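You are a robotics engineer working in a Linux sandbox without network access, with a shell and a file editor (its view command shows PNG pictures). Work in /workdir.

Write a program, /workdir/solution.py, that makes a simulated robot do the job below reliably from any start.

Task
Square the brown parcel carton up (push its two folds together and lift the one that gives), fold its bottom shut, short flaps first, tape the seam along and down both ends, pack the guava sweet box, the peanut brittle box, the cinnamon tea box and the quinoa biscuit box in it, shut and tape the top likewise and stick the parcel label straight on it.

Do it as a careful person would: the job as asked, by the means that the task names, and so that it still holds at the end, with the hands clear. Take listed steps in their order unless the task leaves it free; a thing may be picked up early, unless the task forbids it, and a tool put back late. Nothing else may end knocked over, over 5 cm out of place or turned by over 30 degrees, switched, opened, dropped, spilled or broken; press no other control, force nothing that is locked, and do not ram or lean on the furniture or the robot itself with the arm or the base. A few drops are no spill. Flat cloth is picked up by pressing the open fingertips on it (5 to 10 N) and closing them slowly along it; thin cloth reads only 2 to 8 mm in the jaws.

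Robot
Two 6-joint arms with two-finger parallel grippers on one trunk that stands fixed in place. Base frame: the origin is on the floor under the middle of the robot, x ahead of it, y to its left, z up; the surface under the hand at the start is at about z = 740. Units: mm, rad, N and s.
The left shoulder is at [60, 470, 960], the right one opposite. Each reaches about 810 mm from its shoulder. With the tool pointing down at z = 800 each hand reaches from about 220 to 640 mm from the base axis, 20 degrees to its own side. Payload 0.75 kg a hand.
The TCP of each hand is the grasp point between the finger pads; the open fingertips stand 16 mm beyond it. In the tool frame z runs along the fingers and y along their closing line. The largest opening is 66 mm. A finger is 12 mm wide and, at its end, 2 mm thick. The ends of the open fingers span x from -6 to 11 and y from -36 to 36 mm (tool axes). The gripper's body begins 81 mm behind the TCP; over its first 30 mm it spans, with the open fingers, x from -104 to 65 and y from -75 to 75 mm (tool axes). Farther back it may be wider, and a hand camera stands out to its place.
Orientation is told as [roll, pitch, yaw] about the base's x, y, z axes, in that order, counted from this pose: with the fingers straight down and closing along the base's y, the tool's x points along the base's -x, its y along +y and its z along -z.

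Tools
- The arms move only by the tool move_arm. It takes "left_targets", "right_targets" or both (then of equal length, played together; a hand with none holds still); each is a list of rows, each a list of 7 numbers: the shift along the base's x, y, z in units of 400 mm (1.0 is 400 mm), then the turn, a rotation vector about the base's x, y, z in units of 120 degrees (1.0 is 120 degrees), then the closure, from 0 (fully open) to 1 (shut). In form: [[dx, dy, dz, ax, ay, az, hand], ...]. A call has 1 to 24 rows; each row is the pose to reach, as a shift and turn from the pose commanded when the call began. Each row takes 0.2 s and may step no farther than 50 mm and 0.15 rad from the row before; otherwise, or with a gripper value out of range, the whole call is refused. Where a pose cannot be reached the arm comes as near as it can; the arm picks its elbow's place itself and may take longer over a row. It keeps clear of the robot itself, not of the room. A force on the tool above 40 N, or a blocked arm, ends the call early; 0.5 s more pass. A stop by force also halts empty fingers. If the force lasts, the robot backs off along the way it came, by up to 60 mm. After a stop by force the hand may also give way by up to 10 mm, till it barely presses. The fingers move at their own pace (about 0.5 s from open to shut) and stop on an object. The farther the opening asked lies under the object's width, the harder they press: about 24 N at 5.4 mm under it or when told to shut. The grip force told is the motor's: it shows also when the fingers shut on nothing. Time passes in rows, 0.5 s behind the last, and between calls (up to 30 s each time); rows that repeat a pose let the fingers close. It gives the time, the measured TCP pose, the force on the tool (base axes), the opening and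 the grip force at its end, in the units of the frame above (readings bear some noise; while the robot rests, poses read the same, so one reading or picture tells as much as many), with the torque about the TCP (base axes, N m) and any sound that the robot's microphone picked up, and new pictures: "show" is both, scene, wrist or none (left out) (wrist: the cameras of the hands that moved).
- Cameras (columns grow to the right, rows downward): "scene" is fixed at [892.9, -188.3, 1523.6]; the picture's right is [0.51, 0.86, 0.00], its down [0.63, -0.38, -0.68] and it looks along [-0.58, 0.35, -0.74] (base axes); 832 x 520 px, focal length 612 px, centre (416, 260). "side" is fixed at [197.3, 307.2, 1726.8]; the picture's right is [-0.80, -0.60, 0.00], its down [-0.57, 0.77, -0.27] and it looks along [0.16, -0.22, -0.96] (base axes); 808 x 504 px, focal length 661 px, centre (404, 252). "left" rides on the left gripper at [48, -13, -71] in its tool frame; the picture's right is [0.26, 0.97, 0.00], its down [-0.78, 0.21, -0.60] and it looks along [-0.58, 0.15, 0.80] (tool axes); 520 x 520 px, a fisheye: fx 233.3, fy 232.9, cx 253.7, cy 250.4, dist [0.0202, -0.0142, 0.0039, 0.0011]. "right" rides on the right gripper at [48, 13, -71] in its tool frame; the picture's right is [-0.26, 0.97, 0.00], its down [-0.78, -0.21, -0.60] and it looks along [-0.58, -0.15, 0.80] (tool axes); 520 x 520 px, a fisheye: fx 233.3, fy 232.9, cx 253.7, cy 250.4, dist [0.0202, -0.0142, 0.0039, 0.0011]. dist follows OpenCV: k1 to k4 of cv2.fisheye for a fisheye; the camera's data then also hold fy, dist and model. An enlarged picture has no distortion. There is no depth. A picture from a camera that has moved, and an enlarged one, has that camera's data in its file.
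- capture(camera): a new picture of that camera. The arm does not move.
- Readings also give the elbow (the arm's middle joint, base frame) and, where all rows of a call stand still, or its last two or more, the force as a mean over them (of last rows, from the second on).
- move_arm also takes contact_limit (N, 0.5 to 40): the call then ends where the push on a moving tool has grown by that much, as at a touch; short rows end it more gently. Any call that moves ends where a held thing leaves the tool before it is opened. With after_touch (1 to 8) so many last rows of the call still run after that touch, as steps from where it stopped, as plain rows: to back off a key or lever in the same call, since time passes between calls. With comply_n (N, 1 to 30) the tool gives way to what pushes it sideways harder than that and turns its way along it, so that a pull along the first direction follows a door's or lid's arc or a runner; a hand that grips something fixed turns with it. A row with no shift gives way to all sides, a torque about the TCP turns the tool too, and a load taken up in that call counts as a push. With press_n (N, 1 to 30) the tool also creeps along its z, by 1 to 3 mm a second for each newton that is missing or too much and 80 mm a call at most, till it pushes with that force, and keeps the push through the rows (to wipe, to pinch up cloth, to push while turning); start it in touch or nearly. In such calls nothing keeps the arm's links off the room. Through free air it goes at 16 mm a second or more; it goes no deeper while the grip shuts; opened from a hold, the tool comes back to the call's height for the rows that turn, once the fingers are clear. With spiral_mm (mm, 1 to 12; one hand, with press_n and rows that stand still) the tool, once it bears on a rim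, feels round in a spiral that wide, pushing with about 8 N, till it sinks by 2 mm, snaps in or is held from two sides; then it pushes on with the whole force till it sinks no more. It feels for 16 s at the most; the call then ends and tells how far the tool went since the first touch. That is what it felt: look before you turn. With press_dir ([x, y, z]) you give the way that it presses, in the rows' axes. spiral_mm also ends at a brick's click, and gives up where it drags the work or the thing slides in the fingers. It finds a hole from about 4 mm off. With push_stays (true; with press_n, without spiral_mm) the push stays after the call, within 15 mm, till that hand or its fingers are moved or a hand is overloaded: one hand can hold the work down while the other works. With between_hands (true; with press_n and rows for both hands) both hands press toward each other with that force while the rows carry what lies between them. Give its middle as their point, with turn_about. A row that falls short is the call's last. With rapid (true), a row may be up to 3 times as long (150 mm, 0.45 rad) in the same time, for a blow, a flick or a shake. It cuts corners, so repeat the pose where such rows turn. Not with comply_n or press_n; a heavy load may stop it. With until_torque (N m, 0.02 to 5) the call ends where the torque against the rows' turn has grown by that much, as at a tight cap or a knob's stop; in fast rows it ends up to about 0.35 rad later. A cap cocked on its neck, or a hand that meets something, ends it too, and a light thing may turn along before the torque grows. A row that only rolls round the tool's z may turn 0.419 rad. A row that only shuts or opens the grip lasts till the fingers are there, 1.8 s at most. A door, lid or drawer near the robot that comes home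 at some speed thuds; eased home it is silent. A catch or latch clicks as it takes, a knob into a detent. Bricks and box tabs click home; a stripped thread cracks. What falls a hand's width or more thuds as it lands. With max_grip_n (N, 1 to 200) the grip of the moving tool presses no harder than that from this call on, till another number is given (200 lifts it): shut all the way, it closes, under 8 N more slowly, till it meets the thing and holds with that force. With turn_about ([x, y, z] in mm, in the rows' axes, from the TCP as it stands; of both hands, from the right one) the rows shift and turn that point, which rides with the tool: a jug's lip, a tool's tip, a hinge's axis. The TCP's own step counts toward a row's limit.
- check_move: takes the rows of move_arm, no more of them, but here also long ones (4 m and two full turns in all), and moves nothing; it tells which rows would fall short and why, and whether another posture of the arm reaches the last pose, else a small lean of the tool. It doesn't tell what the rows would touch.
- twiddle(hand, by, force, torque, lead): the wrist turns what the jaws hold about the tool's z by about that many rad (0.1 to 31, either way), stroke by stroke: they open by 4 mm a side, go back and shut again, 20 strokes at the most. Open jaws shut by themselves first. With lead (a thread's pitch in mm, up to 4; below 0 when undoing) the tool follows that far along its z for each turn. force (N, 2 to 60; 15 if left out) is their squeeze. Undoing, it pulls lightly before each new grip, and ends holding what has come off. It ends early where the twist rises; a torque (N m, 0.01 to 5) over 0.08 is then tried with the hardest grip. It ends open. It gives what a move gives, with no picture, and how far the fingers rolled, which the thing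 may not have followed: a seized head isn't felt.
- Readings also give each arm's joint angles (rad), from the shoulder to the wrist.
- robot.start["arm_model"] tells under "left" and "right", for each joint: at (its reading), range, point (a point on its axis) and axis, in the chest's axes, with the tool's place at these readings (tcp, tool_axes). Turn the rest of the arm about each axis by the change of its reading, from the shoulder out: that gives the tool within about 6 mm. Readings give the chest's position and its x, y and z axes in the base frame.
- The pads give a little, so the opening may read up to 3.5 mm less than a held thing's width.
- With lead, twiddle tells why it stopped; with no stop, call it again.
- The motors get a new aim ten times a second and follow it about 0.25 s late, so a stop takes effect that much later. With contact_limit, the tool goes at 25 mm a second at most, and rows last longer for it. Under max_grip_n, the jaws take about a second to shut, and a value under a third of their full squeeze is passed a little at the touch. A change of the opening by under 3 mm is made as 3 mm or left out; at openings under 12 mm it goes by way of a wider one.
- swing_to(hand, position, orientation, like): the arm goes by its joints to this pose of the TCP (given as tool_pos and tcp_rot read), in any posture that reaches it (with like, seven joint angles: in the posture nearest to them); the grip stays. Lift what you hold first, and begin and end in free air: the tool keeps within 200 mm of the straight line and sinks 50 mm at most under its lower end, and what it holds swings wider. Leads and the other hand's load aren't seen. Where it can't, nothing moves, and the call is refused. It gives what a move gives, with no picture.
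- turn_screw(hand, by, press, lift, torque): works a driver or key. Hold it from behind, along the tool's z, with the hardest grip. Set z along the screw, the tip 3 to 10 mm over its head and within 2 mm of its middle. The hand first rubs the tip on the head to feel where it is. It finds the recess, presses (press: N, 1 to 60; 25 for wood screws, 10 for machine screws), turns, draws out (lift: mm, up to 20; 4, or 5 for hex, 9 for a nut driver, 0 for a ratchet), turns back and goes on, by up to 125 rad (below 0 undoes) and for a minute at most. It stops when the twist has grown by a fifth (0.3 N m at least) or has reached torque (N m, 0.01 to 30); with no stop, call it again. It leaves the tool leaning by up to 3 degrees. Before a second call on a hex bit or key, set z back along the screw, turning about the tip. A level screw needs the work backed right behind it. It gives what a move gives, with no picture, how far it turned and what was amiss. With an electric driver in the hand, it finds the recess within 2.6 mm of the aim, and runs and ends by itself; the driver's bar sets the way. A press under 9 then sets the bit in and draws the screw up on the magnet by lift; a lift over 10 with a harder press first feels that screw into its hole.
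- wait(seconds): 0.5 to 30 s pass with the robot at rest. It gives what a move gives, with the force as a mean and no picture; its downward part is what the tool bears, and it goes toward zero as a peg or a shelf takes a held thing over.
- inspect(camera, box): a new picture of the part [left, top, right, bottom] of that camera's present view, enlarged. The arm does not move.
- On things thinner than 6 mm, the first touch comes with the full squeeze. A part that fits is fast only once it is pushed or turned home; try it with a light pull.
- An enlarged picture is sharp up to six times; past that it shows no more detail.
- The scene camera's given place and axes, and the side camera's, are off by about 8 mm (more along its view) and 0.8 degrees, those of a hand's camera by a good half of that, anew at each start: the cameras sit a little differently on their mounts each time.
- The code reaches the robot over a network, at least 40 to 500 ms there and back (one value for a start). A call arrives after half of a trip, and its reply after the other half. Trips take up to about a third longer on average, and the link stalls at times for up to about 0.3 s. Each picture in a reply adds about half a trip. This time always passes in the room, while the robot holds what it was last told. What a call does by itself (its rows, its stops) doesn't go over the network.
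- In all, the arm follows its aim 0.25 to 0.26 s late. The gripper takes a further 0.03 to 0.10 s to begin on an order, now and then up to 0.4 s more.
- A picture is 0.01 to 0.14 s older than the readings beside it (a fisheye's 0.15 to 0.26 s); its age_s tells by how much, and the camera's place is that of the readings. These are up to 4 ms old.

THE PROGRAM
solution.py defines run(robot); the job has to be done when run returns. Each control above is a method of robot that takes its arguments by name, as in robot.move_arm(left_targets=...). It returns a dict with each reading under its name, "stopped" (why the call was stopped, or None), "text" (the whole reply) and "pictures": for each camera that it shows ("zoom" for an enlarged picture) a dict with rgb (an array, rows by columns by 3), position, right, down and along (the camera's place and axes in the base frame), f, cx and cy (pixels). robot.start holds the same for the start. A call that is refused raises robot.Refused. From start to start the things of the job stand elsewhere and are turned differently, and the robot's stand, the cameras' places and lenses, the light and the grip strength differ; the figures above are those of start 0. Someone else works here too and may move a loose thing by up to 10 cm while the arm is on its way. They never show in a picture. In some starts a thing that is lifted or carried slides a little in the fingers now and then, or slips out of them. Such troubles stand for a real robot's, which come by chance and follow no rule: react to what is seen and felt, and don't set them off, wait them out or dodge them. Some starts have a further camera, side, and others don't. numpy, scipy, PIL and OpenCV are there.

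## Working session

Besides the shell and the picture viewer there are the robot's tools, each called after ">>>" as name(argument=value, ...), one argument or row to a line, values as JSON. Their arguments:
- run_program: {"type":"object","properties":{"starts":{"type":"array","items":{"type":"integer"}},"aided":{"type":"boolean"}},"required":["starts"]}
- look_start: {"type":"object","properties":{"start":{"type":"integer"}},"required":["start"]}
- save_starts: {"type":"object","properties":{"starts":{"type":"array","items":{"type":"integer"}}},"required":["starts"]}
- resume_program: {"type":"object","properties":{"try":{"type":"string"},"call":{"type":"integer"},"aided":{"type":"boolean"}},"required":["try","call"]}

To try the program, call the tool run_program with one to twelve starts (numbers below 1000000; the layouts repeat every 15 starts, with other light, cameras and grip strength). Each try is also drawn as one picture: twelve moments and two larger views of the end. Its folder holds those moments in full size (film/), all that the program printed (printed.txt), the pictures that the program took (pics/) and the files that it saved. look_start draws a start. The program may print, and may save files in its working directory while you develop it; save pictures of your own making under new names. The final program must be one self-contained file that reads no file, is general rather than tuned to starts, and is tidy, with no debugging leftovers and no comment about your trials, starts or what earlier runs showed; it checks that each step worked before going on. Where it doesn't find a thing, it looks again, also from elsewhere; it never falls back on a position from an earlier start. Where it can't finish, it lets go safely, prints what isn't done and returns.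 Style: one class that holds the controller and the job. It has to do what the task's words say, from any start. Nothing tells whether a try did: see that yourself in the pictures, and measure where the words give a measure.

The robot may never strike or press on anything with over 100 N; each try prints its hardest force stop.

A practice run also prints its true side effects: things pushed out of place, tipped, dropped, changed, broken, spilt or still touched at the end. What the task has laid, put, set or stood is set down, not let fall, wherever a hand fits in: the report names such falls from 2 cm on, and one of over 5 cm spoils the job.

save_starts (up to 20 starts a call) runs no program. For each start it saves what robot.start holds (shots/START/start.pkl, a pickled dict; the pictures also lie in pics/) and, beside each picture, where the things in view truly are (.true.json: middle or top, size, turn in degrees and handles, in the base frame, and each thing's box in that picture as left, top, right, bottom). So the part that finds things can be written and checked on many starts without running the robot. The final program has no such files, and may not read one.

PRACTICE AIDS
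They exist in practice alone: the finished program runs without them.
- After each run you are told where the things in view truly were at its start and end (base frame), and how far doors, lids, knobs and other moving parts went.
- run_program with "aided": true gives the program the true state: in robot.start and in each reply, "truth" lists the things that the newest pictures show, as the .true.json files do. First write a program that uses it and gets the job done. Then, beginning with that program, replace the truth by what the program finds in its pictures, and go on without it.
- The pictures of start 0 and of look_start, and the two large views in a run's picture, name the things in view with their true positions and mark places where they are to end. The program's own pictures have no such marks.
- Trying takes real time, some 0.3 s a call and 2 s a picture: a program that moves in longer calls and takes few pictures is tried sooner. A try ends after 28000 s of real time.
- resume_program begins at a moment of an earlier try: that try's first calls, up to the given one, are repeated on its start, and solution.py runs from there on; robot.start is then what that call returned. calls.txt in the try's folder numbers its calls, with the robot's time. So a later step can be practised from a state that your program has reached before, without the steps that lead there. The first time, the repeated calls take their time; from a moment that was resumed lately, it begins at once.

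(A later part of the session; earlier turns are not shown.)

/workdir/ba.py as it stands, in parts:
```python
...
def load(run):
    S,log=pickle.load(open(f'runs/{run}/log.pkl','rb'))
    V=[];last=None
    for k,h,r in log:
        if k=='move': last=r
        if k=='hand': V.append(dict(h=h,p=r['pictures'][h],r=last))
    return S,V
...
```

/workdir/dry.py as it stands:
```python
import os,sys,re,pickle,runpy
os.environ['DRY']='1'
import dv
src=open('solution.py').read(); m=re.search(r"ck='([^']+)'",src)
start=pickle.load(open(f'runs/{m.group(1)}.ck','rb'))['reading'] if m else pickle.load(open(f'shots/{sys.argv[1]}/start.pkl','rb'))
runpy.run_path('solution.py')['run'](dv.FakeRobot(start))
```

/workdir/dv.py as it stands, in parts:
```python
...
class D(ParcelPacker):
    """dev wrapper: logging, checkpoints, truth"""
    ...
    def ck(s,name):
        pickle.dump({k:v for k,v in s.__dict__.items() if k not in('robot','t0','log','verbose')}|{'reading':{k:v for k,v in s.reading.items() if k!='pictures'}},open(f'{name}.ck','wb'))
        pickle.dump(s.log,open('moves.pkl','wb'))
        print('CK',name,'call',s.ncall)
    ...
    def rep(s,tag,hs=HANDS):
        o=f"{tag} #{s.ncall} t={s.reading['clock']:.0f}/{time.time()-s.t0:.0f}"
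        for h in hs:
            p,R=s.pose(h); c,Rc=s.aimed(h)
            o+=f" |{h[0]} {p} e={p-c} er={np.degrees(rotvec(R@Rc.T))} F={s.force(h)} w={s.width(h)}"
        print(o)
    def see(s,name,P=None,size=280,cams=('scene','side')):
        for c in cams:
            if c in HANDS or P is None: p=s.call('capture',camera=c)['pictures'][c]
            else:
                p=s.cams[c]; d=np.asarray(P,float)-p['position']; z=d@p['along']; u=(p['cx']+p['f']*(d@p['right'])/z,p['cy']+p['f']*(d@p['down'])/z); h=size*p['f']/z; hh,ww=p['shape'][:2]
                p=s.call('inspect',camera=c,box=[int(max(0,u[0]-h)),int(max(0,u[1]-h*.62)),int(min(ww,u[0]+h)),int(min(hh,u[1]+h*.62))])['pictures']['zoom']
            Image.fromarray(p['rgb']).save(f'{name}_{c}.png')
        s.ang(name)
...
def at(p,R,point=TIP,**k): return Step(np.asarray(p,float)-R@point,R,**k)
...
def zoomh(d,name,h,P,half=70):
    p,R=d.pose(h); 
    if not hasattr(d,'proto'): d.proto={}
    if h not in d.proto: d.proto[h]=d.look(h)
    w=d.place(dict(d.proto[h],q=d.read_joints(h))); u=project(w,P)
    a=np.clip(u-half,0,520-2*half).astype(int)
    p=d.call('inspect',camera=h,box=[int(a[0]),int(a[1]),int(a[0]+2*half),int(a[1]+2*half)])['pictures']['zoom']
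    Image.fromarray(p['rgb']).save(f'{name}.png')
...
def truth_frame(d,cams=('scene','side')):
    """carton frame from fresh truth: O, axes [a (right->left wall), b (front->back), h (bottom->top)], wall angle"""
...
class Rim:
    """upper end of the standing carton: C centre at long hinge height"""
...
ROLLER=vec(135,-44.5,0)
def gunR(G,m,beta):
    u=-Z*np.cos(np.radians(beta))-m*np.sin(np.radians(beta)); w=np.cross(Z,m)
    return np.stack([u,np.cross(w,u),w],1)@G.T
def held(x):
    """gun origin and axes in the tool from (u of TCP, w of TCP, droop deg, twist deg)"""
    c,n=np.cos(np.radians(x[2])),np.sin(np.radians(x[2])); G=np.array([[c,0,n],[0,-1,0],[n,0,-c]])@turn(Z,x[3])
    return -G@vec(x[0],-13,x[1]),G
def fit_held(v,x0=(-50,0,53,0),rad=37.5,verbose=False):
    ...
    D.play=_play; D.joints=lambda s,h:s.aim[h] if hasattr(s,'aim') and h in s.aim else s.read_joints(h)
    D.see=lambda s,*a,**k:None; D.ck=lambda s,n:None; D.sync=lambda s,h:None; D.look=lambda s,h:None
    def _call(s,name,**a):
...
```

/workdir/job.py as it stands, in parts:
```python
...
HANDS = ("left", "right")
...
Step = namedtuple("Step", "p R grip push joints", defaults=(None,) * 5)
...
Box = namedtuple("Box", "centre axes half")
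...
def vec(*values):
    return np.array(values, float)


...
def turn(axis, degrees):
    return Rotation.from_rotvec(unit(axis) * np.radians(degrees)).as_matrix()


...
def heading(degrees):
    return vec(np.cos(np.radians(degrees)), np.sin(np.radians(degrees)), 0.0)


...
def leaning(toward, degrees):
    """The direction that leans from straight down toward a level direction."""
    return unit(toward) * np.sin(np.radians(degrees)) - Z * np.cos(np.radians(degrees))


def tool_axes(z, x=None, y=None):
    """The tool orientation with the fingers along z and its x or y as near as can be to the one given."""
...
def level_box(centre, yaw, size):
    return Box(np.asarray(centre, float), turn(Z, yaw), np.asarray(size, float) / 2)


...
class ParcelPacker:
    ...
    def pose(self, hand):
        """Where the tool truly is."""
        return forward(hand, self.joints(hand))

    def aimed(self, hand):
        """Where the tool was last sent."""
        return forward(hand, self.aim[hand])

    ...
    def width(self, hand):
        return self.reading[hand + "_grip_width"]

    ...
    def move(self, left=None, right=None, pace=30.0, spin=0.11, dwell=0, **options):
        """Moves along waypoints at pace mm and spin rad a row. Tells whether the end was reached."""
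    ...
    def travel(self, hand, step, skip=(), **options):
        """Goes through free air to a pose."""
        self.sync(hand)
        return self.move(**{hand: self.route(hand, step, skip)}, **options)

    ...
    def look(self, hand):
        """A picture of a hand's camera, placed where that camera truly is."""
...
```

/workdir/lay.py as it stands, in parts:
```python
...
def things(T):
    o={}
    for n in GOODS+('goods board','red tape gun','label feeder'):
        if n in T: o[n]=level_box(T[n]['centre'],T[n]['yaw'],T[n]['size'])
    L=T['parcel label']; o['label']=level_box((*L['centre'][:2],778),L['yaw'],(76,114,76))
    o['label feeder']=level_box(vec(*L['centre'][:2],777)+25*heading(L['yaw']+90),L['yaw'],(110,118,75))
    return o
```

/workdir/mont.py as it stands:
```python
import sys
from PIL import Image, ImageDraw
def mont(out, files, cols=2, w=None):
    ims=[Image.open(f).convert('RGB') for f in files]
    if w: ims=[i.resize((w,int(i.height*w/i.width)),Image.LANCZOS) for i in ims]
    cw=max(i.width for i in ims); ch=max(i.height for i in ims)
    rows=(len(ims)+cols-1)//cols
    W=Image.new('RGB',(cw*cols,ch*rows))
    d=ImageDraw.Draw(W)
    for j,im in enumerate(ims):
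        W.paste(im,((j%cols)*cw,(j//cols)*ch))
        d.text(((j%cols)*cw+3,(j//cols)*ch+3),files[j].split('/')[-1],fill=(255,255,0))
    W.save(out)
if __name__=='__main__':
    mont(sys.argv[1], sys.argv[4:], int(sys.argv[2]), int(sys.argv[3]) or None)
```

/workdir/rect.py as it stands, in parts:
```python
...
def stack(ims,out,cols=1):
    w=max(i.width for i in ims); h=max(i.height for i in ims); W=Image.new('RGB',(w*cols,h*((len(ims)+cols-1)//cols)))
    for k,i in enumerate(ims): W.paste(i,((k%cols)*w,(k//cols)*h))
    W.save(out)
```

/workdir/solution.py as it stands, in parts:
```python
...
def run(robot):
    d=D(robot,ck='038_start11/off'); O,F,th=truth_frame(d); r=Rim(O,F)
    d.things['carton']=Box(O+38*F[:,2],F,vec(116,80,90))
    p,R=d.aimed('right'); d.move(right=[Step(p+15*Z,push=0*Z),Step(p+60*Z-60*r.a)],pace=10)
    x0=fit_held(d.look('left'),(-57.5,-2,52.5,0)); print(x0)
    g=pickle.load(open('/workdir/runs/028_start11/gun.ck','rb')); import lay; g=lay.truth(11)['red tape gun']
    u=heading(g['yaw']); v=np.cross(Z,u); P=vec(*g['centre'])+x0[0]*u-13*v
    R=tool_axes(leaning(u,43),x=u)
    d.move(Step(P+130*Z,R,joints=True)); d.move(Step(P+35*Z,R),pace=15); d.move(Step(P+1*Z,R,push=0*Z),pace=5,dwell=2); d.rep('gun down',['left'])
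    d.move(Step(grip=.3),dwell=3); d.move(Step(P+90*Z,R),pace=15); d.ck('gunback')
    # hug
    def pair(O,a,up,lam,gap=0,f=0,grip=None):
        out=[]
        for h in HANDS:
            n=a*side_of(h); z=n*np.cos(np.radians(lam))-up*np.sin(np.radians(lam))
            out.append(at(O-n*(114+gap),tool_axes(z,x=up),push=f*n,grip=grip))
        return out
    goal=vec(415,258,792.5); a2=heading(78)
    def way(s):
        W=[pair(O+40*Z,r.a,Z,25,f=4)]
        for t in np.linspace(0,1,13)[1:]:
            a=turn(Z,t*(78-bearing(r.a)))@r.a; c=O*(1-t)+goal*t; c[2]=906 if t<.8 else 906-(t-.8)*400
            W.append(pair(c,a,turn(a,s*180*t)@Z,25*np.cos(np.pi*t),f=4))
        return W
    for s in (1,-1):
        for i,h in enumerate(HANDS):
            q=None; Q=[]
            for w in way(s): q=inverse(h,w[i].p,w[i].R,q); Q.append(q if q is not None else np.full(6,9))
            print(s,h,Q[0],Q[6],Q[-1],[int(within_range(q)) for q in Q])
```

```bash
cd /workdir; sed -i "s/g=pickle.load(open('\/workdir\/runs\/028_start11\/gun.ck','rb')); import lay; g=lay.truth(11)\['red tape gun'\]/g=dict(centre=(458,601,769),yaw=-14)/" solution.py; python3 dry.py
```

```text
   frame [435.8 203.  866.3] a 92.1 h [  -0.4    0.  -100. ] wall 89.7 n 12 res 3.3
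[-57.5  -2.   52.5   0. ]
gun down #266 t=448/0 |l [399.1 602.3 770. ] e=[0. 0. 0.] er=[0. 0. 0.] F=[-4.   1.9 -9.6] w=21.8
1 left [-0.1  0.4  2.   1.2  1.3  0.8] [-0.2  0.7  1.9  1.3  1.7  2.1] [-0.2  0.7  1.8  1.   1.5  3.8] [1, 1, 1, 1, 1, 1, 1, 1, 1, 1, 0, 0, 0]
1 right [0.8 0.8 1.2 1.4 0.8 1.4] [0.8 0.9 1.4 2.3 0.9 2.2] [1.  0.9 1.3 2.  0.4 4.1] [1, 1, 1, 1, 1, 1, 1, 1, 1, 1, 0, 0, 0]
-1 left [-0.1  0.4  2.   1.2  1.3  0.8] [-0.2  0.7  1.8  1.3  1.7 -1. ] [-0.2  0.7  1.8  1.   1.5 -2.5] [1, 1, 1, 1, 1, 1, 1, 1, 1, 1, 1, 1, 1]
-1 right [0.8 0.8 1.2 1.4 0.8 1.4] [ 0.8  0.9  1.4  2.3  0.9 -0.9] [ 1.   0.9  1.3  2.   0.4 -2.2] [1, 1, 1, 1, 1, 1, 1, 1, 1, 1, 1, 1, 1]
```

```bash
cd /workdir; python3 - <<'EOF'
s=open('solution.py').read()
s=s[:s.index("    for s in (1,-1):")]+'''    for h,st in zip(HANDS,pair(O+40*Z,r.a,Z,25,45,grip=.1)): d.travel(h,st)
    d.things.pop('carton')
    d.move(*pair(O,r.a,Z,25,8),pace=15,dwell=1); d.move(*pair(O,r.a,Z,25,0,4),pace=3,dwell=2); d.rep('hug'); d.ck('hug')
    W=way(-1)
    d.move(*W[0],pace=10,dwell=1); d.rep('lift'); d.see('lift',O,260,['scene'])
    d.move(*zip(*W[1:7]),pace=15,spin=.09,dwell=1); d.rep('half'); d.see('half',O,260,['scene'])
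    d.move(*zip(*W[7:]),pace=15,spin=.09,dwell=1); d.rep('round'); d.see('round',O,260,['scene'])
    d.move(*pair(goal-1*Z,a2,-Z,-25,0,4),pace=5,dwell=2); d.rep('down')
    d.move(*pair(goal,a2,-Z,-25,3,0),pace=3,dwell=1); d.move(*pair(goal+30*Z,a2,-Z,-25,50,0),pace=15); truth_frame(d); d.see('up',O,260,['scene']); d.ck('up')
    L=d.T['parcel label']; print(L,d.T.get('label feeder')); c=vec(*L['centre']); e=heading(L['yaw']+90)
    d.things['carton']=level_box(goal+38*Z,78,(232,160,182))
    for i,(back,up,lean,side) in enumerate(((70,70,30,0),(100,20,65,0),(60,30,55,-70))):
        w=turn(Z,-side*.8)@e; d.travel('right',at(c-back*e+up*Z+side*np.cross(Z,e),tool_axes(leaning(w,lean),x=Z),grip=0)); d.move(right=Step(),dwell=1)
        v=d.look('right'); Image.fromarray(v['rgb']).save(f'lab{i}.png'); pickle.dump(v,open(f'lab{i}.pkl','wb')); zoomh(d,f'labz{i}','right',c-40*e,90)
    d.ck('label')
'''
open('solution.py','w').write(s)
EOF
python3 dry.py
```

```text
   frame [435.8 203.  866.3] a 92.1 h [  -0.4    0.  -100. ] wall 89.7 n 12 res 3.3
[-57.5  -2.   52.5   0. ]
gun down #266 t=448/0 |l [399.1 602.3 770. ] e=[0. 0. 0.] er=[0. 0. 0.] F=[-4.   1.9 -9.6] w=21.8
hug #274 t=474/0 |l [431.1 332.7 870.4] e=[0. 0. 0.] er=[0. 0. 0.] F=[-4.   1.9 -9.6] w=21.8 |r [440.4  73.3 870.4] e=[0. 0. 0.] er=[0. 0. 0.] F=[ 0.2 -0.4 17. ] w=26.3
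lift #275 t=476/0 |l [431.1 332.7 910.4] e=[0. 0. 0.] er=[0. 0. 0.] F=[-4.   1.9 -9.6] w=21.8 |r [440.4  73.3 910.4] e=[0. 0. 0.] er=[0. 0. 0.] F=[ 0.2 -0.4 17. ] w=26.3
half #277 t=482/0 |l [439.6 359.8 906. ] e=[0. 0. 0.] er=[0. 0. 0.] F=[-4.   1.9 -9.6] w=21.8 |r [417.1 100.7 906. ] e=[0. 0. 0.] er=[0. 0. 0.] F=[ 0.2 -0.4 17. ] w=26.3
round #279 t=489/0 |l [441.5 382.5 835.5] e=[0. 0. 0.] er=[0. 0. 0.] F=[-4.   1.9 -9.6] w=21.8 |r [388.5 133.5 835.5] e=[0. 0. 0.] er=[0. 0. 0.] F=[ 0.2 -0.4 17. ] w=26.3
down #280 t=492/0 |l [441.5 382.5 801. ] e=[0. 0. 0.] er=[0. 0. 0.] F=[-4.   1.9 -9.6] w=21.8 |r [388.5 133.5 801. ] e=[0. 0. 0.] er=[0. 0. 0.] F=[ 0.2 -0.4 17. ] w=26.3
   frame [435.8 203.  866.3] a 92.1 h [  -0.4    0.  -100. ] wall 89.7 n 12 res 3.3
{'name': 'parcel label', 'centre': [533.0, -31.0, 815.0], 'size': [76.0, 114.0, 0.0], 'yaw': -110.0, 'tilt': 0, 'foot_top_z': [814.0, 816.0]} NoneTraceback (most recent call last):
  File "/workdir/dry.py", line 6, in <module>
    runpy.run_path('solution.py')['run'](dv.FakeRobot(start))
    ~~~~~~~~~~~~~~~~~~~~~~~~~~~~~~~~~~~~^^^^^^^^^^^^^^^^^^^^^
  File "solution.py", line 40, in run
    v=d.look('right'); Image.fromarray(v['rgb']).save(f'lab{i}.png'); pickle.dump(v,open(f'lab{i}.pkl','wb')); zoomh(d,f'labz{i}','right',c-40*e,90)
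                                       ~^^^^^^^
TypeError: 'NoneType' object is not subscriptable
```

```bash
cd /workdir; sed -i 's/D.look=lambda s,h:None/D.look=lambda s,h:dict(rgb=np.zeros((4,4,3),np.uint8)); zoomh=lambda *a,**k:None/' dv.py; python3 dry.py | tail -3; rm -f lab?.png lab?.pkl
```

```text
down #280 t=492/0 |l [441.5 382.5 801. ] e=[0. 0. 0.] er=[0. 0. 0.] F=[-4.   1.9 -9.6] w=21.8 |r [388.5 133.5 801. ] e=[0. 0. 0.] er=[0. 0. 0.] F=[ 0.2 -0.4 17. ] w=26.3
   frame [435.8 203.  866.3] a 92.1 h [  -0.4    0.  -100. ] wall 89.7 n 12 res 3.3
{'name': 'parcel label', 'centre': [533.0, -31.0, 815.0], 'size': [76.0, 114.0, 0.0], 'yaw': -110.0, 'tilt': 0, 'foot_top_z': [814.0, 816.0]} None
```

>>> resume_program(
  try="038_start11",
  call=259,
  aided=true,
)

```text
start 11: the program ran to its end; ended at 526 s after 45 calls; force stops 0; side effects: none; picture: runs/040_start11/film.png
truly, at the start (base frame, mm): brown parcel carton middle [372.0, 294.0, 742.0], turned -88.0 degrees; guava sweet box middle [328.0, -54.0, 768.0], turned -89.0 degrees; brown parcel carton inside top [328.0, 292.0, 818.0], turned -88.0 degrees; peanut brittle box middle [331.0, -166.0, 766.0], turned -89.0 degrees; cinnamon tea box middle [414.0, -52.0, 769.0], turned -89.0 degrees; quinoa biscuit box middle [417.0, -164.0, 767.0], turned -89.0 degrees; parcel label middle [533.0, -31.0, 815.0], turned -110.0 degrees; brown parcel carton left top flap middle [456.0, 332.0, 748.0], turned to 0.0 degrees (shut 90.0, open 0.0); brown parcel carton left wall middle [371.0, 329.0, 748.0], turned to 2.0 degrees (shut 90.0, open 0.0); brown parcel carton front top flap middle [461.0, 297.0, 742.0], turned to 0.0 degrees (shut 90.0, open 0.0); goods board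 middle [373.0, -109.0, 744.0], turned -89.0 degrees; brown parcel carton left bottom flap middle [286.0, 326.0, 748.0], turned to 0.0 degrees (shut 90.0, open 0.0); brown parcel carton back bottom flap middle [289.0, 141.0, 751.0], turned to 0.0 degrees (shut 90.0, open 0.0); brown parcel carton front bottom flap middle [283.0, 291.0, 742.0], turned to 0.0 degrees (shut 90.0, open 0.0); brown parcel carton back wall middle [378.0, 144.0, 751.0], turned to 178.0 degrees (shut 90.0, open 0.0); brown parcel carton back top flap middle [466.0, 147.0, 751.0], turned to 0.0 degrees (shut 90.0, open 0.0)
truly, at the end (base frame, mm): brown parcel carton middle [349.0, 273.0, 866.0], turned -101.0 degrees; guava sweet box middle [328.0, -54.0, 768.0], turned -89.0 degrees; brown parcel carton inside top [425.0, 258.0, 911.0], turned -101.0 degrees; peanut brittle box middle [331.0, -166.0, 766.0], turned -89.0 degrees; cinnamon tea box middle [414.0, -52.0, 769.0], turned -89.0 degrees; quinoa biscuit box middle [417.0, -164.0, 767.0], turned -89.0 degrees; parcel label middle [533.0, -31.0, 815.0], turned -110.0 degrees; brown parcel carton left wall middle [446.0, 368.0, 866.0], turned to 89.7 degrees (shut 90.0, open 0.0); brown parcel carton left top flap middle [446.0, 367.0, 782.0], turned to 1.5 degrees (shut 90.0, open 0.0); goods board middle [373.0, -109.0, 744.0], turned -89.0 degrees; brown parcel carton left bottom flap middle [439.0, 330.0, 913.0], turned to 89.9 degrees (shut 90.0, open 0.0); label feeder middle [557.0, -40.0, 777.0], turned -110.0 degrees; red tape gun middle [451.0, 610.0, 769.0], turned -14.0 degrees; brown parcel carton back wall middle [500.0, 243.0, 866.0], turned to 90.3 degrees (shut 90.0, open 0.0); brown parcel carton front bottom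 flap middle [387.0, 266.0, 917.0], turned to 90.2 degrees (shut 90.0, open 0.0); brown parcel carton front top flap middle [350.0, 273.0, 778.0], turned to 1.2 degrees (shut 90.0, open 0.0)
truly, parts that move: brown parcel carton left top flap turns from 90 (shut) to 0 (open) degrees: 0 at the start, 0 to 2.9 on the way, 1.5 at the end; brown parcel carton left wall turns from 90 (shut) to 0 (open) degrees: 2 at the start, 2 to 89.7 on the way, 89.7 at the end; brown parcel carton front top flap turns from 90 (shut) to 0 (open) degrees: 0 at the start, 0 to 1.4 on the way, 1.2 at the end; brown parcel carton left bottom flap turns from 90 (shut) to 0 (open) degrees: 0 at the start, 0 to 90 on the way, 89.9 at the end; brown parcel carton back bottom flap turns from 90 (shut) to 0 (open) degrees: 0 at the start, 0 to 90.2 on the way, 90.2 at the end; brown parcel carton front bottom flap turns from 90 (shut) to 0 (open) degrees: 0 at the start, 0 to 90.3 on the way, 90.2 at the end; brown parcel carton back wall turns from 90 (shut) to 0 (open) degrees: 178 at the start, 90.3 to 178 on the way, 90.3 at the end; brown parcel carton back top flap turns from 90 (shut) to 0 (open) degrees: 0 at the start, 0 to 0 on the way, 0 at the end
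   frame [436.2 203.  866.3] a 91.8 h [  -0.1   -0.1 -100. ] wall 89.7 n 9 res 1.2
[-59.   -2.9  54.8   0.1]
gun down #267 t=448/29 |l [398.7 604.6 770. ] e=[1.1 1.9 0. ] er=[ 0.4 -0.2 -0.1] F=[-3.2 -2.1  3.2] w=21.8
CK gunback call 269
hug #275 t=473/50 |l [432.6 334.9 867.9] e=[ 0.6  2.2 -2.4] er=[ 0.3 -0.1  0. ] F=[1.5 5.8 0.7] w=59.6 |r [441.   72.3 865.1] e=[ 0.6 -0.9 -5.2] er=[-0.6 -0.4 -0. ] F=[-5.9 -9.   1.6] w=59.1
CK hug call 275
lift #276 t=474/53 |l [433.6 334.9 909.7] e=[ 1.5  2.2 -0.6] er=[ 0.3 -0.2 -0.1] F=[-0.8  4.7 -3.3] w=59.9 |r [441.5  72.7 904.9] e=[ 1.1 -0.6 -5.4] er=[-0.4 -0.2  0. ] F=[ 2.3 -2.5 -3.6] w=59.1
lift: wall 90/90 bottom L90,R90,F90,B90 top L-0,R0,F1,B1 c [318.0, 201.0, 866.0] -88.0 90 in [394.0, 203.0, 911.0] -88.0
half #279 t=481/65 |l [440.4 360.4 904. ] e=[ 0.3  0.7 -2. ] er=[ 0.2  0.3 -0.1] F=[-4.8  2.3  3.6] w=59.6 |r [416.6 102.2 906. ] e=[-0.4  1.4  0. ] er=[0.4 0.3 0.2] F=[-4.2 -6.5  3.3] w=58.8
half: wall 90/90 bottom L90,R90,F90,B90 top L-0,R0,F1,B1 c [327.0, 236.0, 866.0] -92.0 90 in [404.0, 234.0, 911.0] -92.0
round #282 t=488/78 |l [442.2 384.  833.1] e=[ 0.8  1.6 -2.4] er=[ 0.3 -0.  -0. ] F=[2.2 4.2 2.5] w=59.9 |r [391.1 130.7 830.4] e=[ 2.6 -2.9 -5. ] er=[-0.8 -0.1  0.1] F=[ 0.  -4.2  2.2] w=59.1
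round: wall 90/90 bottom L90,R90,F90,B90 top L-0,R0,F1,B1 c [349.0, 272.0, 866.0] -101.0 90 in [425.0, 257.0, 911.0] -101.0
down #284 t=491/85 |l [442.3 384.4 799.1] e=[ 0.9  1.9 -1.9] er=[ 0.4 -0.2  0.2] F=[-3.4  2.5  1.8] w=59.9 |r [389.  133.8 797.6] e=[ 0.4  0.2 -3.4] er=[-0.2 -0.2  0.4] F=[-2.  -7.2  3.8] w=59.1
   frame [424.5 258.  866.3] a 79.0 h [  -0.1    0.  -100. ] wall 89.7 n 9 res 1.3
up: wall 90/90 bottom L90,R90,F90,B90 top L2,R1,F1,B1 c [349.0, 273.0, 866.0] -101.0 90 in [425.0, 258.0, 911.0] -101.0
CK up call 289
{'name': 'parcel label', 'centre': [533.0, -31.0, 815.0], 'size': [76.0, 114.0, 0.0], 'yaw': -110.0, 'tilt': 0, 'foot_top_z': [814.0, 816.0]} None
CK label call 304
```

```bash
cd /workdir; R=runs/040_start11; python3 mont.py v/a.png 3 520 $R/lift_scene.png $R/half_scene.png $R/round_scene.png; python3 mont.py v/b.png 3 520 $R/lab0.png $R/lab1.png $R/lab2.png $R/labz0.png $R/labz1.png $R/labz2.png
```

```text
(no output)
```

View /workdir/v/a.png

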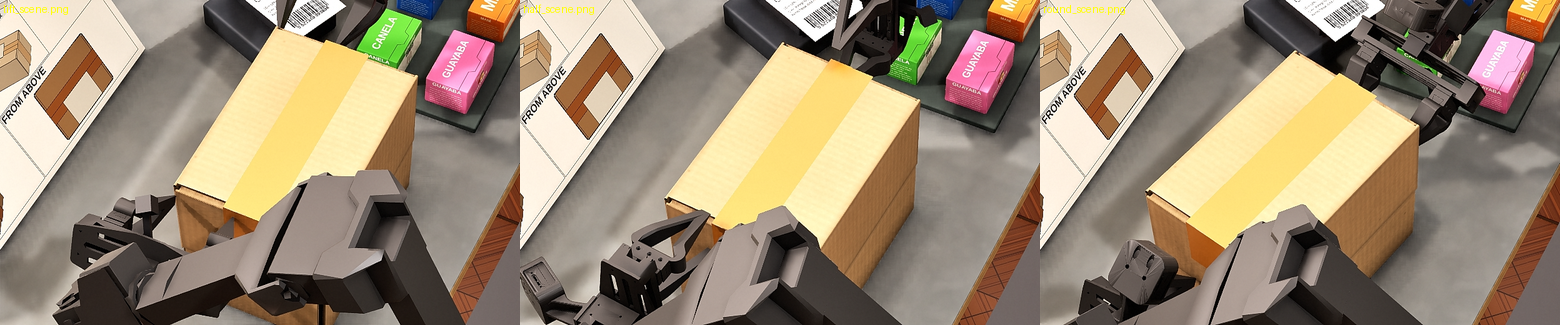

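View /workdir/v/b.png

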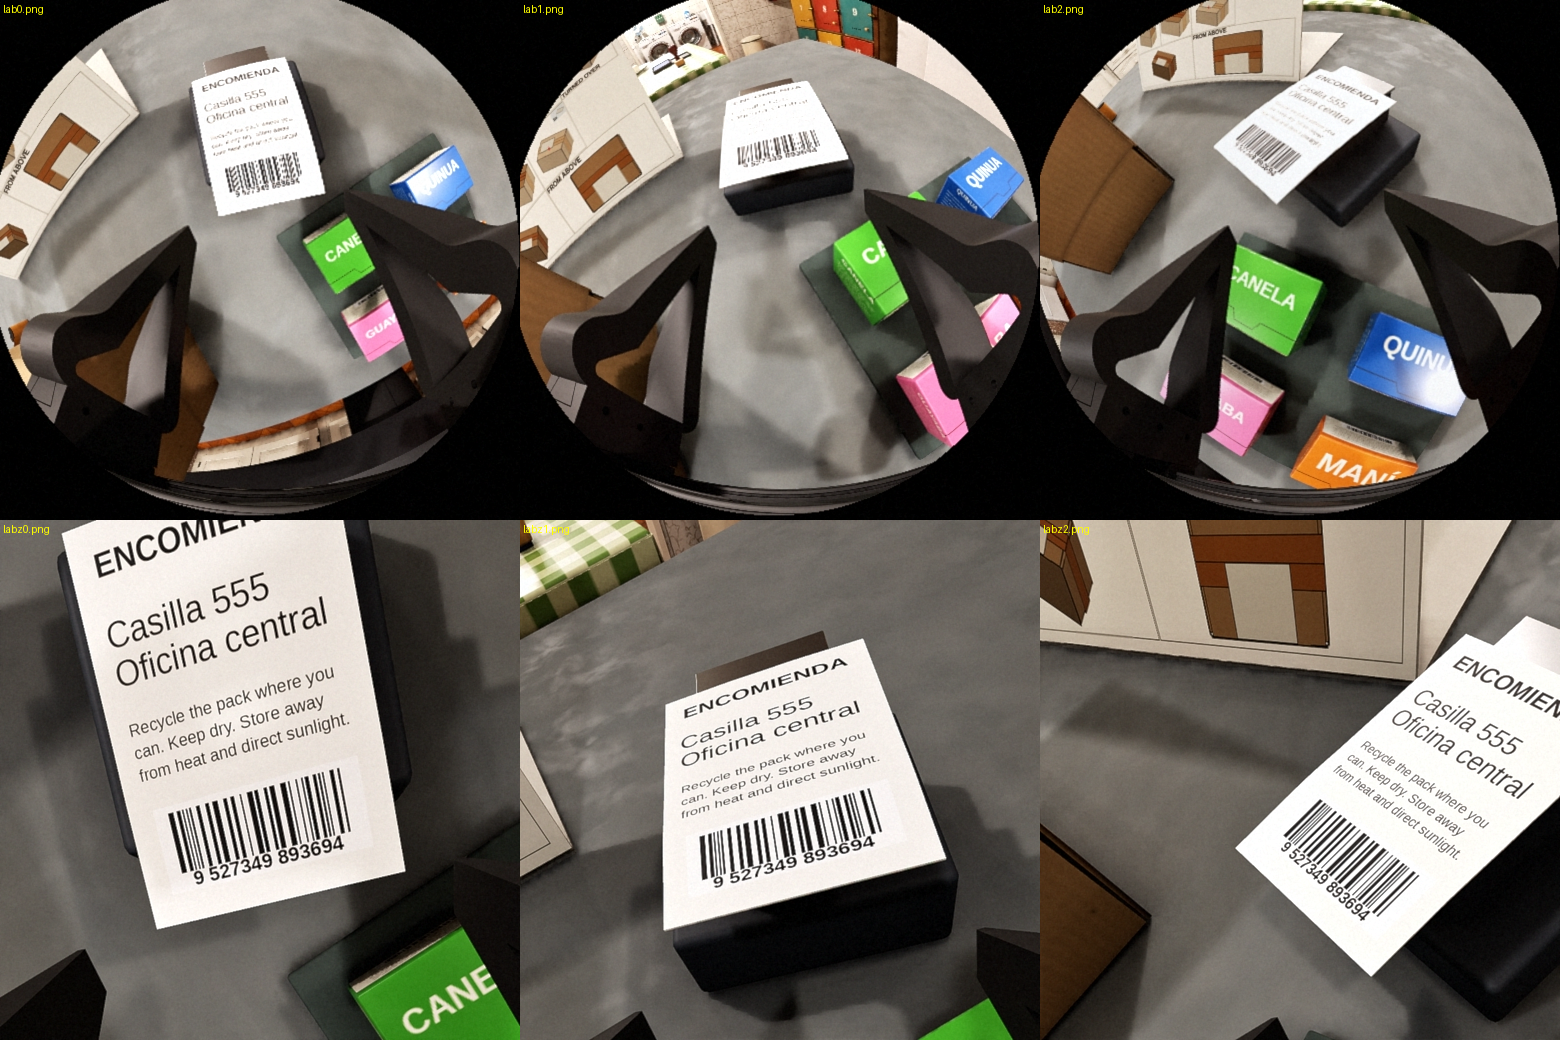

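```bash
cd /workdir; ls runs/040_start11/film; sed -n '260,280p' runs/040_start11/calls.txt | cut -c1-150; python3 - <<'EOF'
import pickle,dv
from dv import *
for n in('gunback','hug'):
    T=pickle.load(open(f'runs/040_start11/{n}.ck','rb'))['T']; print(n,T['c']['centre'])
L=pickle.load(open('runs/040_start11/moves.pkl','rb'))
for l in L:
    if 269<=l['n']<=276:
        print(l['n'],l['hands'],[np.round(l['reading'][h+'_tool_pos']) for h in HANDS],[l['reading'][h+'_wrist_force'] for h in HANDS])
EOF
```

```text
00_431s.png
01_432s.png
02_432s.png
03_455s.png
04_455s.png
05_481s.png
06_481s.png
07_494s.png
08_494s.png
09_523s.png
10_523s.png
11_526s.png
260 432.3 s capture
261 432.7 s capture
262 435.7 s move_arm
263 435.9 s capture
264 439.9 s move_arm
265 443.6 s move_arm
266 445.8 s move_arm
267 448.3 s move_arm
268 450.1 s move_arm
269 452.0 s move_arm
270 455.3 s move_arm
271 460.1 s move_arm
272 464.9 s move_arm
273 469.2 s move_arm
274 470.9 s move_arm
275 472.6 s move_arm
276 474.4 s move_arm
277 474.6 s inspect
278 478.1 s move_arm
279 481.1 s move_arm
280 481.3 s inspect
gunback [339.0, 252.0, 866.0]
hug [318.0, 201.0, 866.0]
269 ['left'] [array([397., 606., 857.]), array([369.,  81., 988.])] [[-0.2, -0.1, -3.9], [2.7, 5.4, -0.3]]
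270 ['left'] [array([432., 380., 906.]), array([369.,  81., 988.])] [[-5.7, -1.7, 1.1], [1.2, 5.2, -0.4]]
271 ['right'] [array([433., 381., 906.]), array([389.,  50., 954.])] [[-4.6, -1.8, 0.4], [-2.5, -2.7, -0.1]]
272 ['right'] [array([434., 380., 906.]), array([412.,  40., 972.])] [[-2.6, -0.6, 1.2], [-4.2, -4.1, -0.3]]
273 ['right'] [array([434., 380., 906.]), array([445.,  28., 898.])] [[-1.6, -0.3, 0.8], [1.1, 0.4, 0.5]]
274 ['left', 'right'] [array([434., 344., 866.]), array([443.,  65., 857.])] [[1.9, 0.0, 1.3], [-4.4, -4.5, 1.7]]
275 ['left', 'right'] [array([433., 336., 866.]), array([443.,  72., 858.])] [[1.5, 5.8, 0.7], [-5.9, -9.0, 1.6]]
276 ['left', 'right'] [array([434., 336., 908.]), array([444.,  72., 898.])] [[-0.8, 4.7, -3.3], [2.3, -2.5, -3.6]]
```

View /workdir/runs/040_start11/film.png

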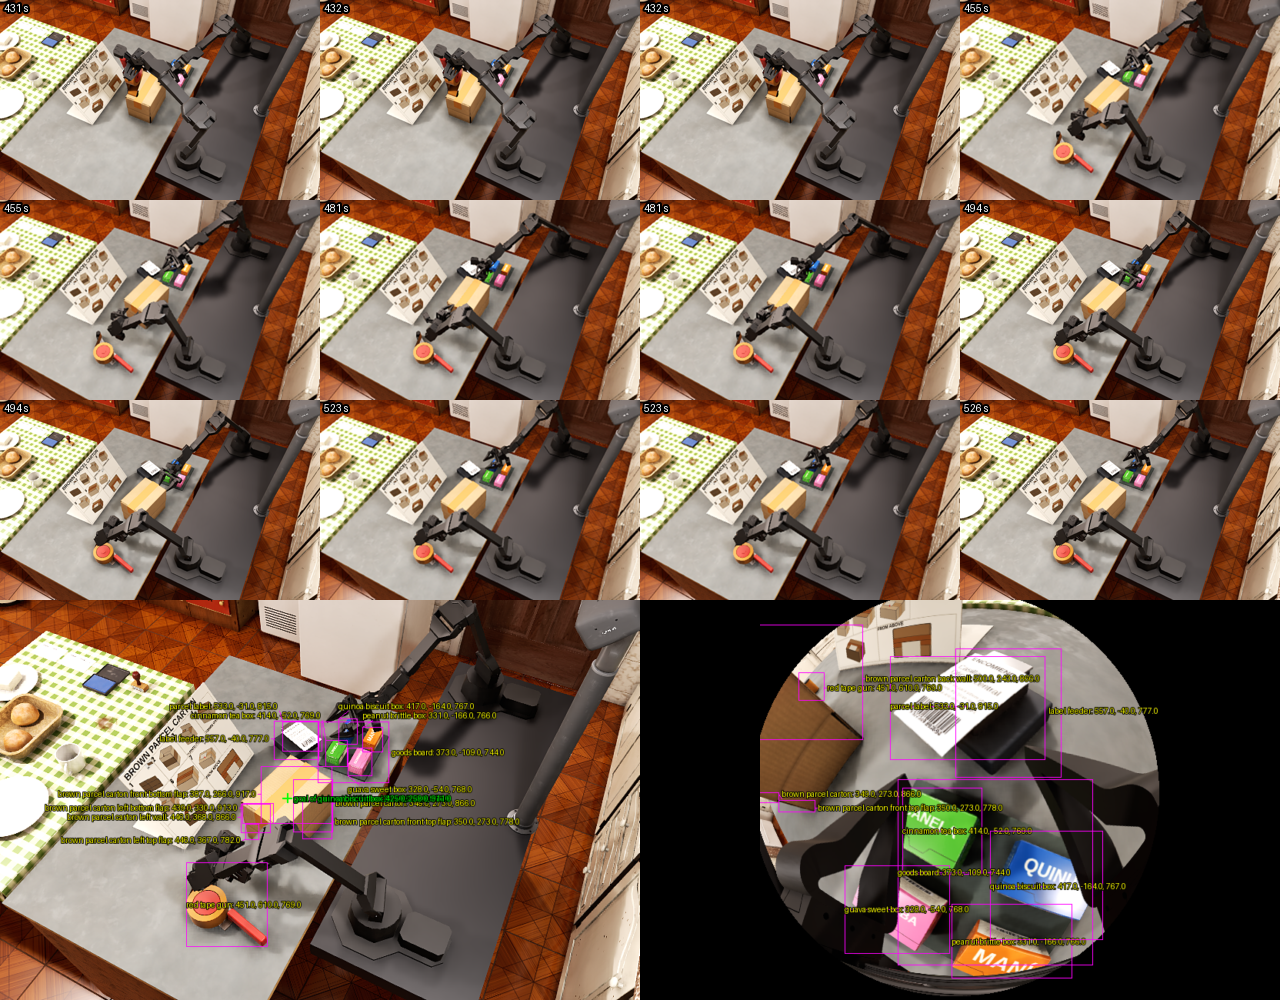

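```bash
cd /workdir; cat > solution.py <<'EOF'
import sys; sys.path.insert(0,'/workdir')
from dv import *
GUN=np.array([[30+27*i,14+27*j,0,34] for i,j in((1,0),(-1,0),(0,1),(0,-1))]+[[135,-44.5,12,17],[135,-44.5,-12,17],[95,-22,0,30]],float)
def run(robot):
    d=D(robot,ck='040_start11/up'); O,F,th=truth_frame(d); r=Rim(O,F)
    d.things['carton']=Box(O+38*F[:,2],F,vec(114,79,90))
    u=heading(-14); v=np.cross(Z,u); P=vec(451,610,769)-52*u-13*v; R=tool_axes(leaning(u,42),x=u)
    d.travel('left',Step(P+80*Z,R,grip=0.2)); d.move(Step(P,R),pace=12,dwell=2); d.move(Step(grip=1),dwell=4); d.move([Step(P+60*Z,R,push=3.5*Z),Step(P+230*Z,R)],pace=15)
    m=r.a; top=r.C+2*Z; W=3.5*Z; ax=np.stack([r.a,r.b,Z],1)
    c,G=held((-57,-2,53,0)); d.load['left']=np.c_[c+GUN[:,:3]@G.T,GUN[:,3]]
    d.move(at(top+260*m+30*Z,gunR(G,m,20),c+G@ROLLER,joints=True),dwell=1)
    x0=fit_held(d.look('left'),(-57,-2,53,0)); print(x0); c,G=held(x0); roller=c+G@ROLLER
    def say(k):
        p,R=d.pose('left'); u=R@G[:,0]; print(k,d.ncall,(p+R@roller-top)@ax,'beta %.0f'%np.degrees(np.arctan2(-u@m,-u[2])),d.width('left'))
    H=top-75*r.a-60*r.b; way=r.a+.9*r.b; RR=tool_axes(leaning(way,62),x=Z)
    d.travel('right',at(H+50*Z-20*way,RR,grip=.7)); d.things.pop('carton')
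    d.move(right=[at(H+12*Z,RR),at(H,RR,push=-8*Z)],pace=6,dwell=2); d.rep('hold',['right'])
    def g(a,z,b,sk=0,f=None,n=None): return at(top+a*m+z*Z,turn(m,-sk)@gunR(G,m,b),roller,push=None if f is None else W-f*n)
    d.move([g(0,35,10),g(-100,30,0),g(-135,20,-12),g(-140,-15,-25,4),g(-138,-58,-28,4)],pace=15,dwell=1); say('beside'); d.see('beside',top,260,['scene']); d.ck('beside')
    d.move(g(-126,-58,-28,4,2.5,-m),pace=3,dwell=2); say('touch')
    for z in (-40,-22,-4):
        d.move(g(-126,z,-28,4),pace=4,dwell=1); say(f'z{z}')
    for a,b in ((60,-15),(30,-5),(0,5)):
        n=Z*np.cos(np.radians(a))-m*np.sin(np.radians(a)); d.move(g(-110+16*n@m,-2+16*n[2],b,0,2,n),pace=3,dwell=1); say(f'g{a}')
    d.move(g(-90,12,10,0,3,Z),pace=4,dwell=1); say('a90')
    d.move(g(-40,12,10),pace=8,dwell=1); say('a40')
    d.move([g(-30,40,10,0,0,Z),g(60,100,20),g(200,100,20)],pace=15); say('off')
    p,R=d.aimed('right'); d.move(right=[Step(p+15*Z,push=0*Z),Step(p+40*Z-40*r.a)],pace=10)
    d.move(right=at(top-190*m+10*Z,tool_axes(leaning(m,55),x=Z),grip=0,joints=True),dwell=1); d.see('end',top,260,['right']); d.ck('end')
EOF
python3 dry.py
```

```text
   frame [424.9 254.3 867.3] a 77.3 h [  3.3  -2.  -99.9] wall 89.7 n 12 res 36.8
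[-57.  -2.  53.   0.]
hold #301 t=533/0 |r [337.2 185.4 924.7] e=[0. 0. 0.] er=[0. 0. 0.] F=[ 3.7  6.  -4.4] w=59.1
beside 304 [-138.   -0.  -58.] beta -28 59.9
touch 305 [-126.    0.  -58.] beta -28 59.9
z-40 306 [-126.    0.  -40.] beta -28 59.9
z-22 307 [-126.   -0.  -22.] beta -28 59.9
z-4 308 [-126.   -0.   -4.] beta -28 59.9
g60 309 [-123.9    0.     6. ] beta -15 59.9
g30 310 [-118.     0.    11.9] beta -5 59.9
g0 311 [-110.   -0.   14.] beta 5 59.9
a90 312 [-90.  -0.  12.] beta 10 59.9
a40 313 [-40.  -0.  12.] beta 10 59.9
off 314 [200.  -0. 100.] beta 20 59.9
```

>>> resume_program(
  try="040_start11",
  call=289,
  aided=true,
)

```text
start 11: the program ran to its end; ended at 592 s after 32 calls; force stops 0; side effects: parcel gun is still touched; picture: runs/041_start11/film.png
truly, at the start (base frame, mm): brown parcel carton middle [372.0, 294.0, 742.0], turned -88.0 degrees; guava sweet box middle [328.0, -54.0, 768.0], turned -89.0 degrees; brown parcel carton inside top [328.0, 292.0, 818.0], turned -88.0 degrees; peanut brittle box middle [331.0, -166.0, 766.0], turned -89.0 degrees; cinnamon tea box middle [414.0, -52.0, 769.0], turned -89.0 degrees; quinoa biscuit box middle [417.0, -164.0, 767.0], turned -89.0 degrees; parcel label middle [533.0, -31.0, 815.0], turned -110.0 degrees; brown parcel carton left top flap middle [456.0, 332.0, 748.0], turned to 0.0 degrees (shut 90.0, open 0.0); brown parcel carton left wall middle [371.0, 329.0, 748.0], turned to 2.0 degrees (shut 90.0, open 0.0); brown parcel carton front top flap middle [461.0, 297.0, 742.0], turned to 0.0 degrees (shut 90.0, open 0.0); goods board middle [373.0, -109.0, 744.0], turned -89.0 degrees; brown parcel carton left bottom flap middle [286.0, 326.0,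 748.0], turned to 0.0 degrees (shut 90.0, open 0.0); brown parcel carton back bottom flap middle [289.0, 141.0, 751.0], turned to 0.0 degrees (shut 90.0, open 0.0); brown parcel carton front bottom flap middle [283.0, 291.0, 742.0], turned to 0.0 degrees (shut 90.0, open 0.0); brown parcel carton back wall middle [378.0, 144.0, 751.0], turned to 178.0 degrees (shut 90.0, open 0.0); brown parcel carton back top flap middle [466.0, 147.0, 751.0], turned to 0.0 degrees (shut 90.0, open 0.0)
truly, at the end (base frame, mm): brown parcel carton middle [349.0, 273.0, 866.0], turned -101.0 degrees; guava sweet box middle [328.0, -54.0, 768.0], turned -89.0 degrees; brown parcel carton inside top [425.0, 258.0, 911.0], turned -101.0 degrees; peanut brittle box middle [331.0, -166.0, 766.0], turned -89.0 degrees; cinnamon tea box middle [414.0, -52.0, 769.0], turned -89.0 degrees; quinoa biscuit box middle [417.0, -164.0, 767.0], turned -89.0 degrees; parcel label middle [533.0, -31.0, 815.0], turned -110.0 degrees; red tape gun middle [464.0, 460.0, 1169.0], turned -105.0 degrees; brown parcel carton right wall middle [403.0, 148.0, 866.0], turned to 89.7 degrees (shut 90.0, open 0.0); brown parcel carton right bottom flap middle [411.0, 186.0, 913.0], turned to 89.9 degrees (shut 90.0, open 0.0); brown parcel carton right top flap middle [403.0, 149.0, 782.0], turned to 1.4 degrees (shut 90.0, open 0.0); brown parcel carton back bottom flap middle [463.0, 250.0, 917.0], turned to 90.1 degrees (shut 90.0, open 0.0); brown parcel carton front bottom flap middle [387.0, 266.0, 917.0], turned to 90.2 degrees (shut 90.0, open 0.0); brown parcel carton back wall middle [500.0, 243.0, 866.0], turned to 90.3 degrees (shut 90.0, open 0.0); goods board middle [373.0, -109.0, 744.0],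 turned -89.0 degrees; label feeder middle [557.0, -40.0, 777.0], turned -110.0 degrees
truly, parts that move: brown parcel carton left top flap turns from 90 (shut) to 0 (open) degrees: 0 at the start, 0 to 2.9 on the way, 1.5 at the end; brown parcel carton left wall turns from 90 (shut) to 0 (open) degrees: 2 at the start, 2 to 89.7 on the way, 89.7 at the end; brown parcel carton front top flap turns from 90 (shut) to 0 (open) degrees: 0 at the start, 0 to 1.4 on the way, 1.1 at the end; brown parcel carton left bottom flap turns from 90 (shut) to 0 (open) degrees: 0 at the start, 0 to 90 on the way, 89.9 at the end; brown parcel carton back bottom flap turns from 90 (shut) to 0 (open) degrees: 0 at the start, 0 to 90.2 on the way, 90.1 at the end; brown parcel carton front bottom flap turns from 90 (shut) to 0 (open) degrees: 0 at the start, 0 to 90.3 on the way, 90.2 at the end; brown parcel carton back wall turns from 90 (shut) to 0 (open) degrees: 178 at the start, 90.3 to 178 on the way, 90.3 at the end; brown parcel carton back top flap turns from 90 (shut) to 0 (open) degrees: 0 at the start, 0 to 0 on the way, 0 at the end
   frame [424.5 258.  866.3] a 79.0 h [  -0.1    0.  -100. ] wall 89.7 n 9 res 1.3
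[-62.5  -2.8  54.2  -0.3]
hold #302 t=533/53 |r [338.3 188.3 927.9] e=[-0.5  1.8  4.2] er=[ 0.2 -0.3  0.1] F=[ 0.3  3.  15.3] w=20.2
beside 305 [-138.7   -1.1  -62.4] beta -28 21.8
beside: wall 90/90 bottom L90,R90,F90,B90 top L2,R1,F1,B1 c [349.0, 273.0, 866.0] -101.0 90 in [425.0, 258.0, 911.0] -101.0
CK beside call 306
touch 307 [-125.4    0.9  -62.7] beta -28 21.8
z-40 308 [-124.1   -0.   -44.9] beta -28 21.8
z-22 309 [-124.1    0.1  -25.2] beta -28 21.8
z-4 310 [-124.    -0.    -8.1] beta -28 21.8
g60 311 [-122.3   -0.3    1.5] beta -15 21.8
g30 312 [-116.3   -0.5    6.6] beta -6 21.8
g0 313 [-112.9   -2.7   10.1] beta 5 21.8
a90 314 [-91.7  -0.4  11.9] beta 10 21.8
a40 315 [-40.9  -0.3  11.8] beta 10 21.8
off 316 [203.2  -1.2  97.9] beta 19 21.8
end: wall 90/90 bottom L90,R90,F90,B90 top L2,R1,F1,B1 c [349.0, 273.0, 866.0] -101.0 90 in [425.0, 258.0, 911.0] -101.0
CK end call 321
```

```bash
cd /workdir; R=runs/041_start11; python3 mont.py v/a.png 2 700 $R/beside_scene.png $R/end_right.png;  python3 - <<'EOF'
import pickle,dv
from dv import *
L=pickle.load(open('runs/041_start11/moves.pkl','rb'))
for l in L:
    if 304<=l['n']<=316: print(l['n'],l['reading']['left_wrist_force'],l['push']['left'])
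for n in ('beside','end'):
    st=pickle.load(open(f'runs/041_start11/{n}.ck','rb')); d=D.__new__(D); d.__dict__.update(st); g=d.T['red tape gun']; p,R=d.pose('left')
    print(R.T@(g['centre']-p),R.T@(g['handles'][0]-p), held((-62.5,-2.8,54.2,0))[0])
st=pickle.load(open(f'runs/038_start11/a40.ck','rb')); d=D.__new__(D); d.__dict__.update(st); g=d.T['red tape gun']; p,R=d.pose('left')
print(R.T@(g['centre']-p),R.T@(g['handles'][0]-p), held((-56.4,-3.8,53.2,-3.6))[0])
EOF
```

```text
304 [-3.7, 7.1, -8.7] [0.  0.  3.5]
305 [-0.2, -1.7, -1.1] [0.  0.  3.5]
307 [3.8, -12.9, -3.8] [0.5 2.5 3.5]
308 [-0.8, 0.2, -6.9] [0.5 2.5 3.5]
309 [-4.2, 10.5, -7.5] [0.5 2.5 3.5]
310 [-3.8, 9.9, -8.4] [0.5 2.5 3.5]
311 [5.7, -11.4, 0.0] [0.3 1.7 2.5]
312 [4.6, -8.4, 0.5] [0.2 1.  1.8]
313 [4.7, -8.8, 0.8] [0.  0.  1.5]
314 [4.5, -4.8, 2.7] [0.  0.  0.5]
315 [4.9, -3.9, 2.9] [0.  0.  0.5]
316 [-4.6, -2.7, -9.3] [0.  0.  3.5]
[ 34.7 -18.   44. ] [-21.   -0.9 -31.6] [ 38.8 -13.   49.1]
[ 34.6 -15.8  42.9] [-21.9   3.  -32.1] [ 38.8 -13.   49.1]
[ 31.7 -19.2  40.2] [-23.3   4.  -33. ] [37.3 -9.4 43.4]
```

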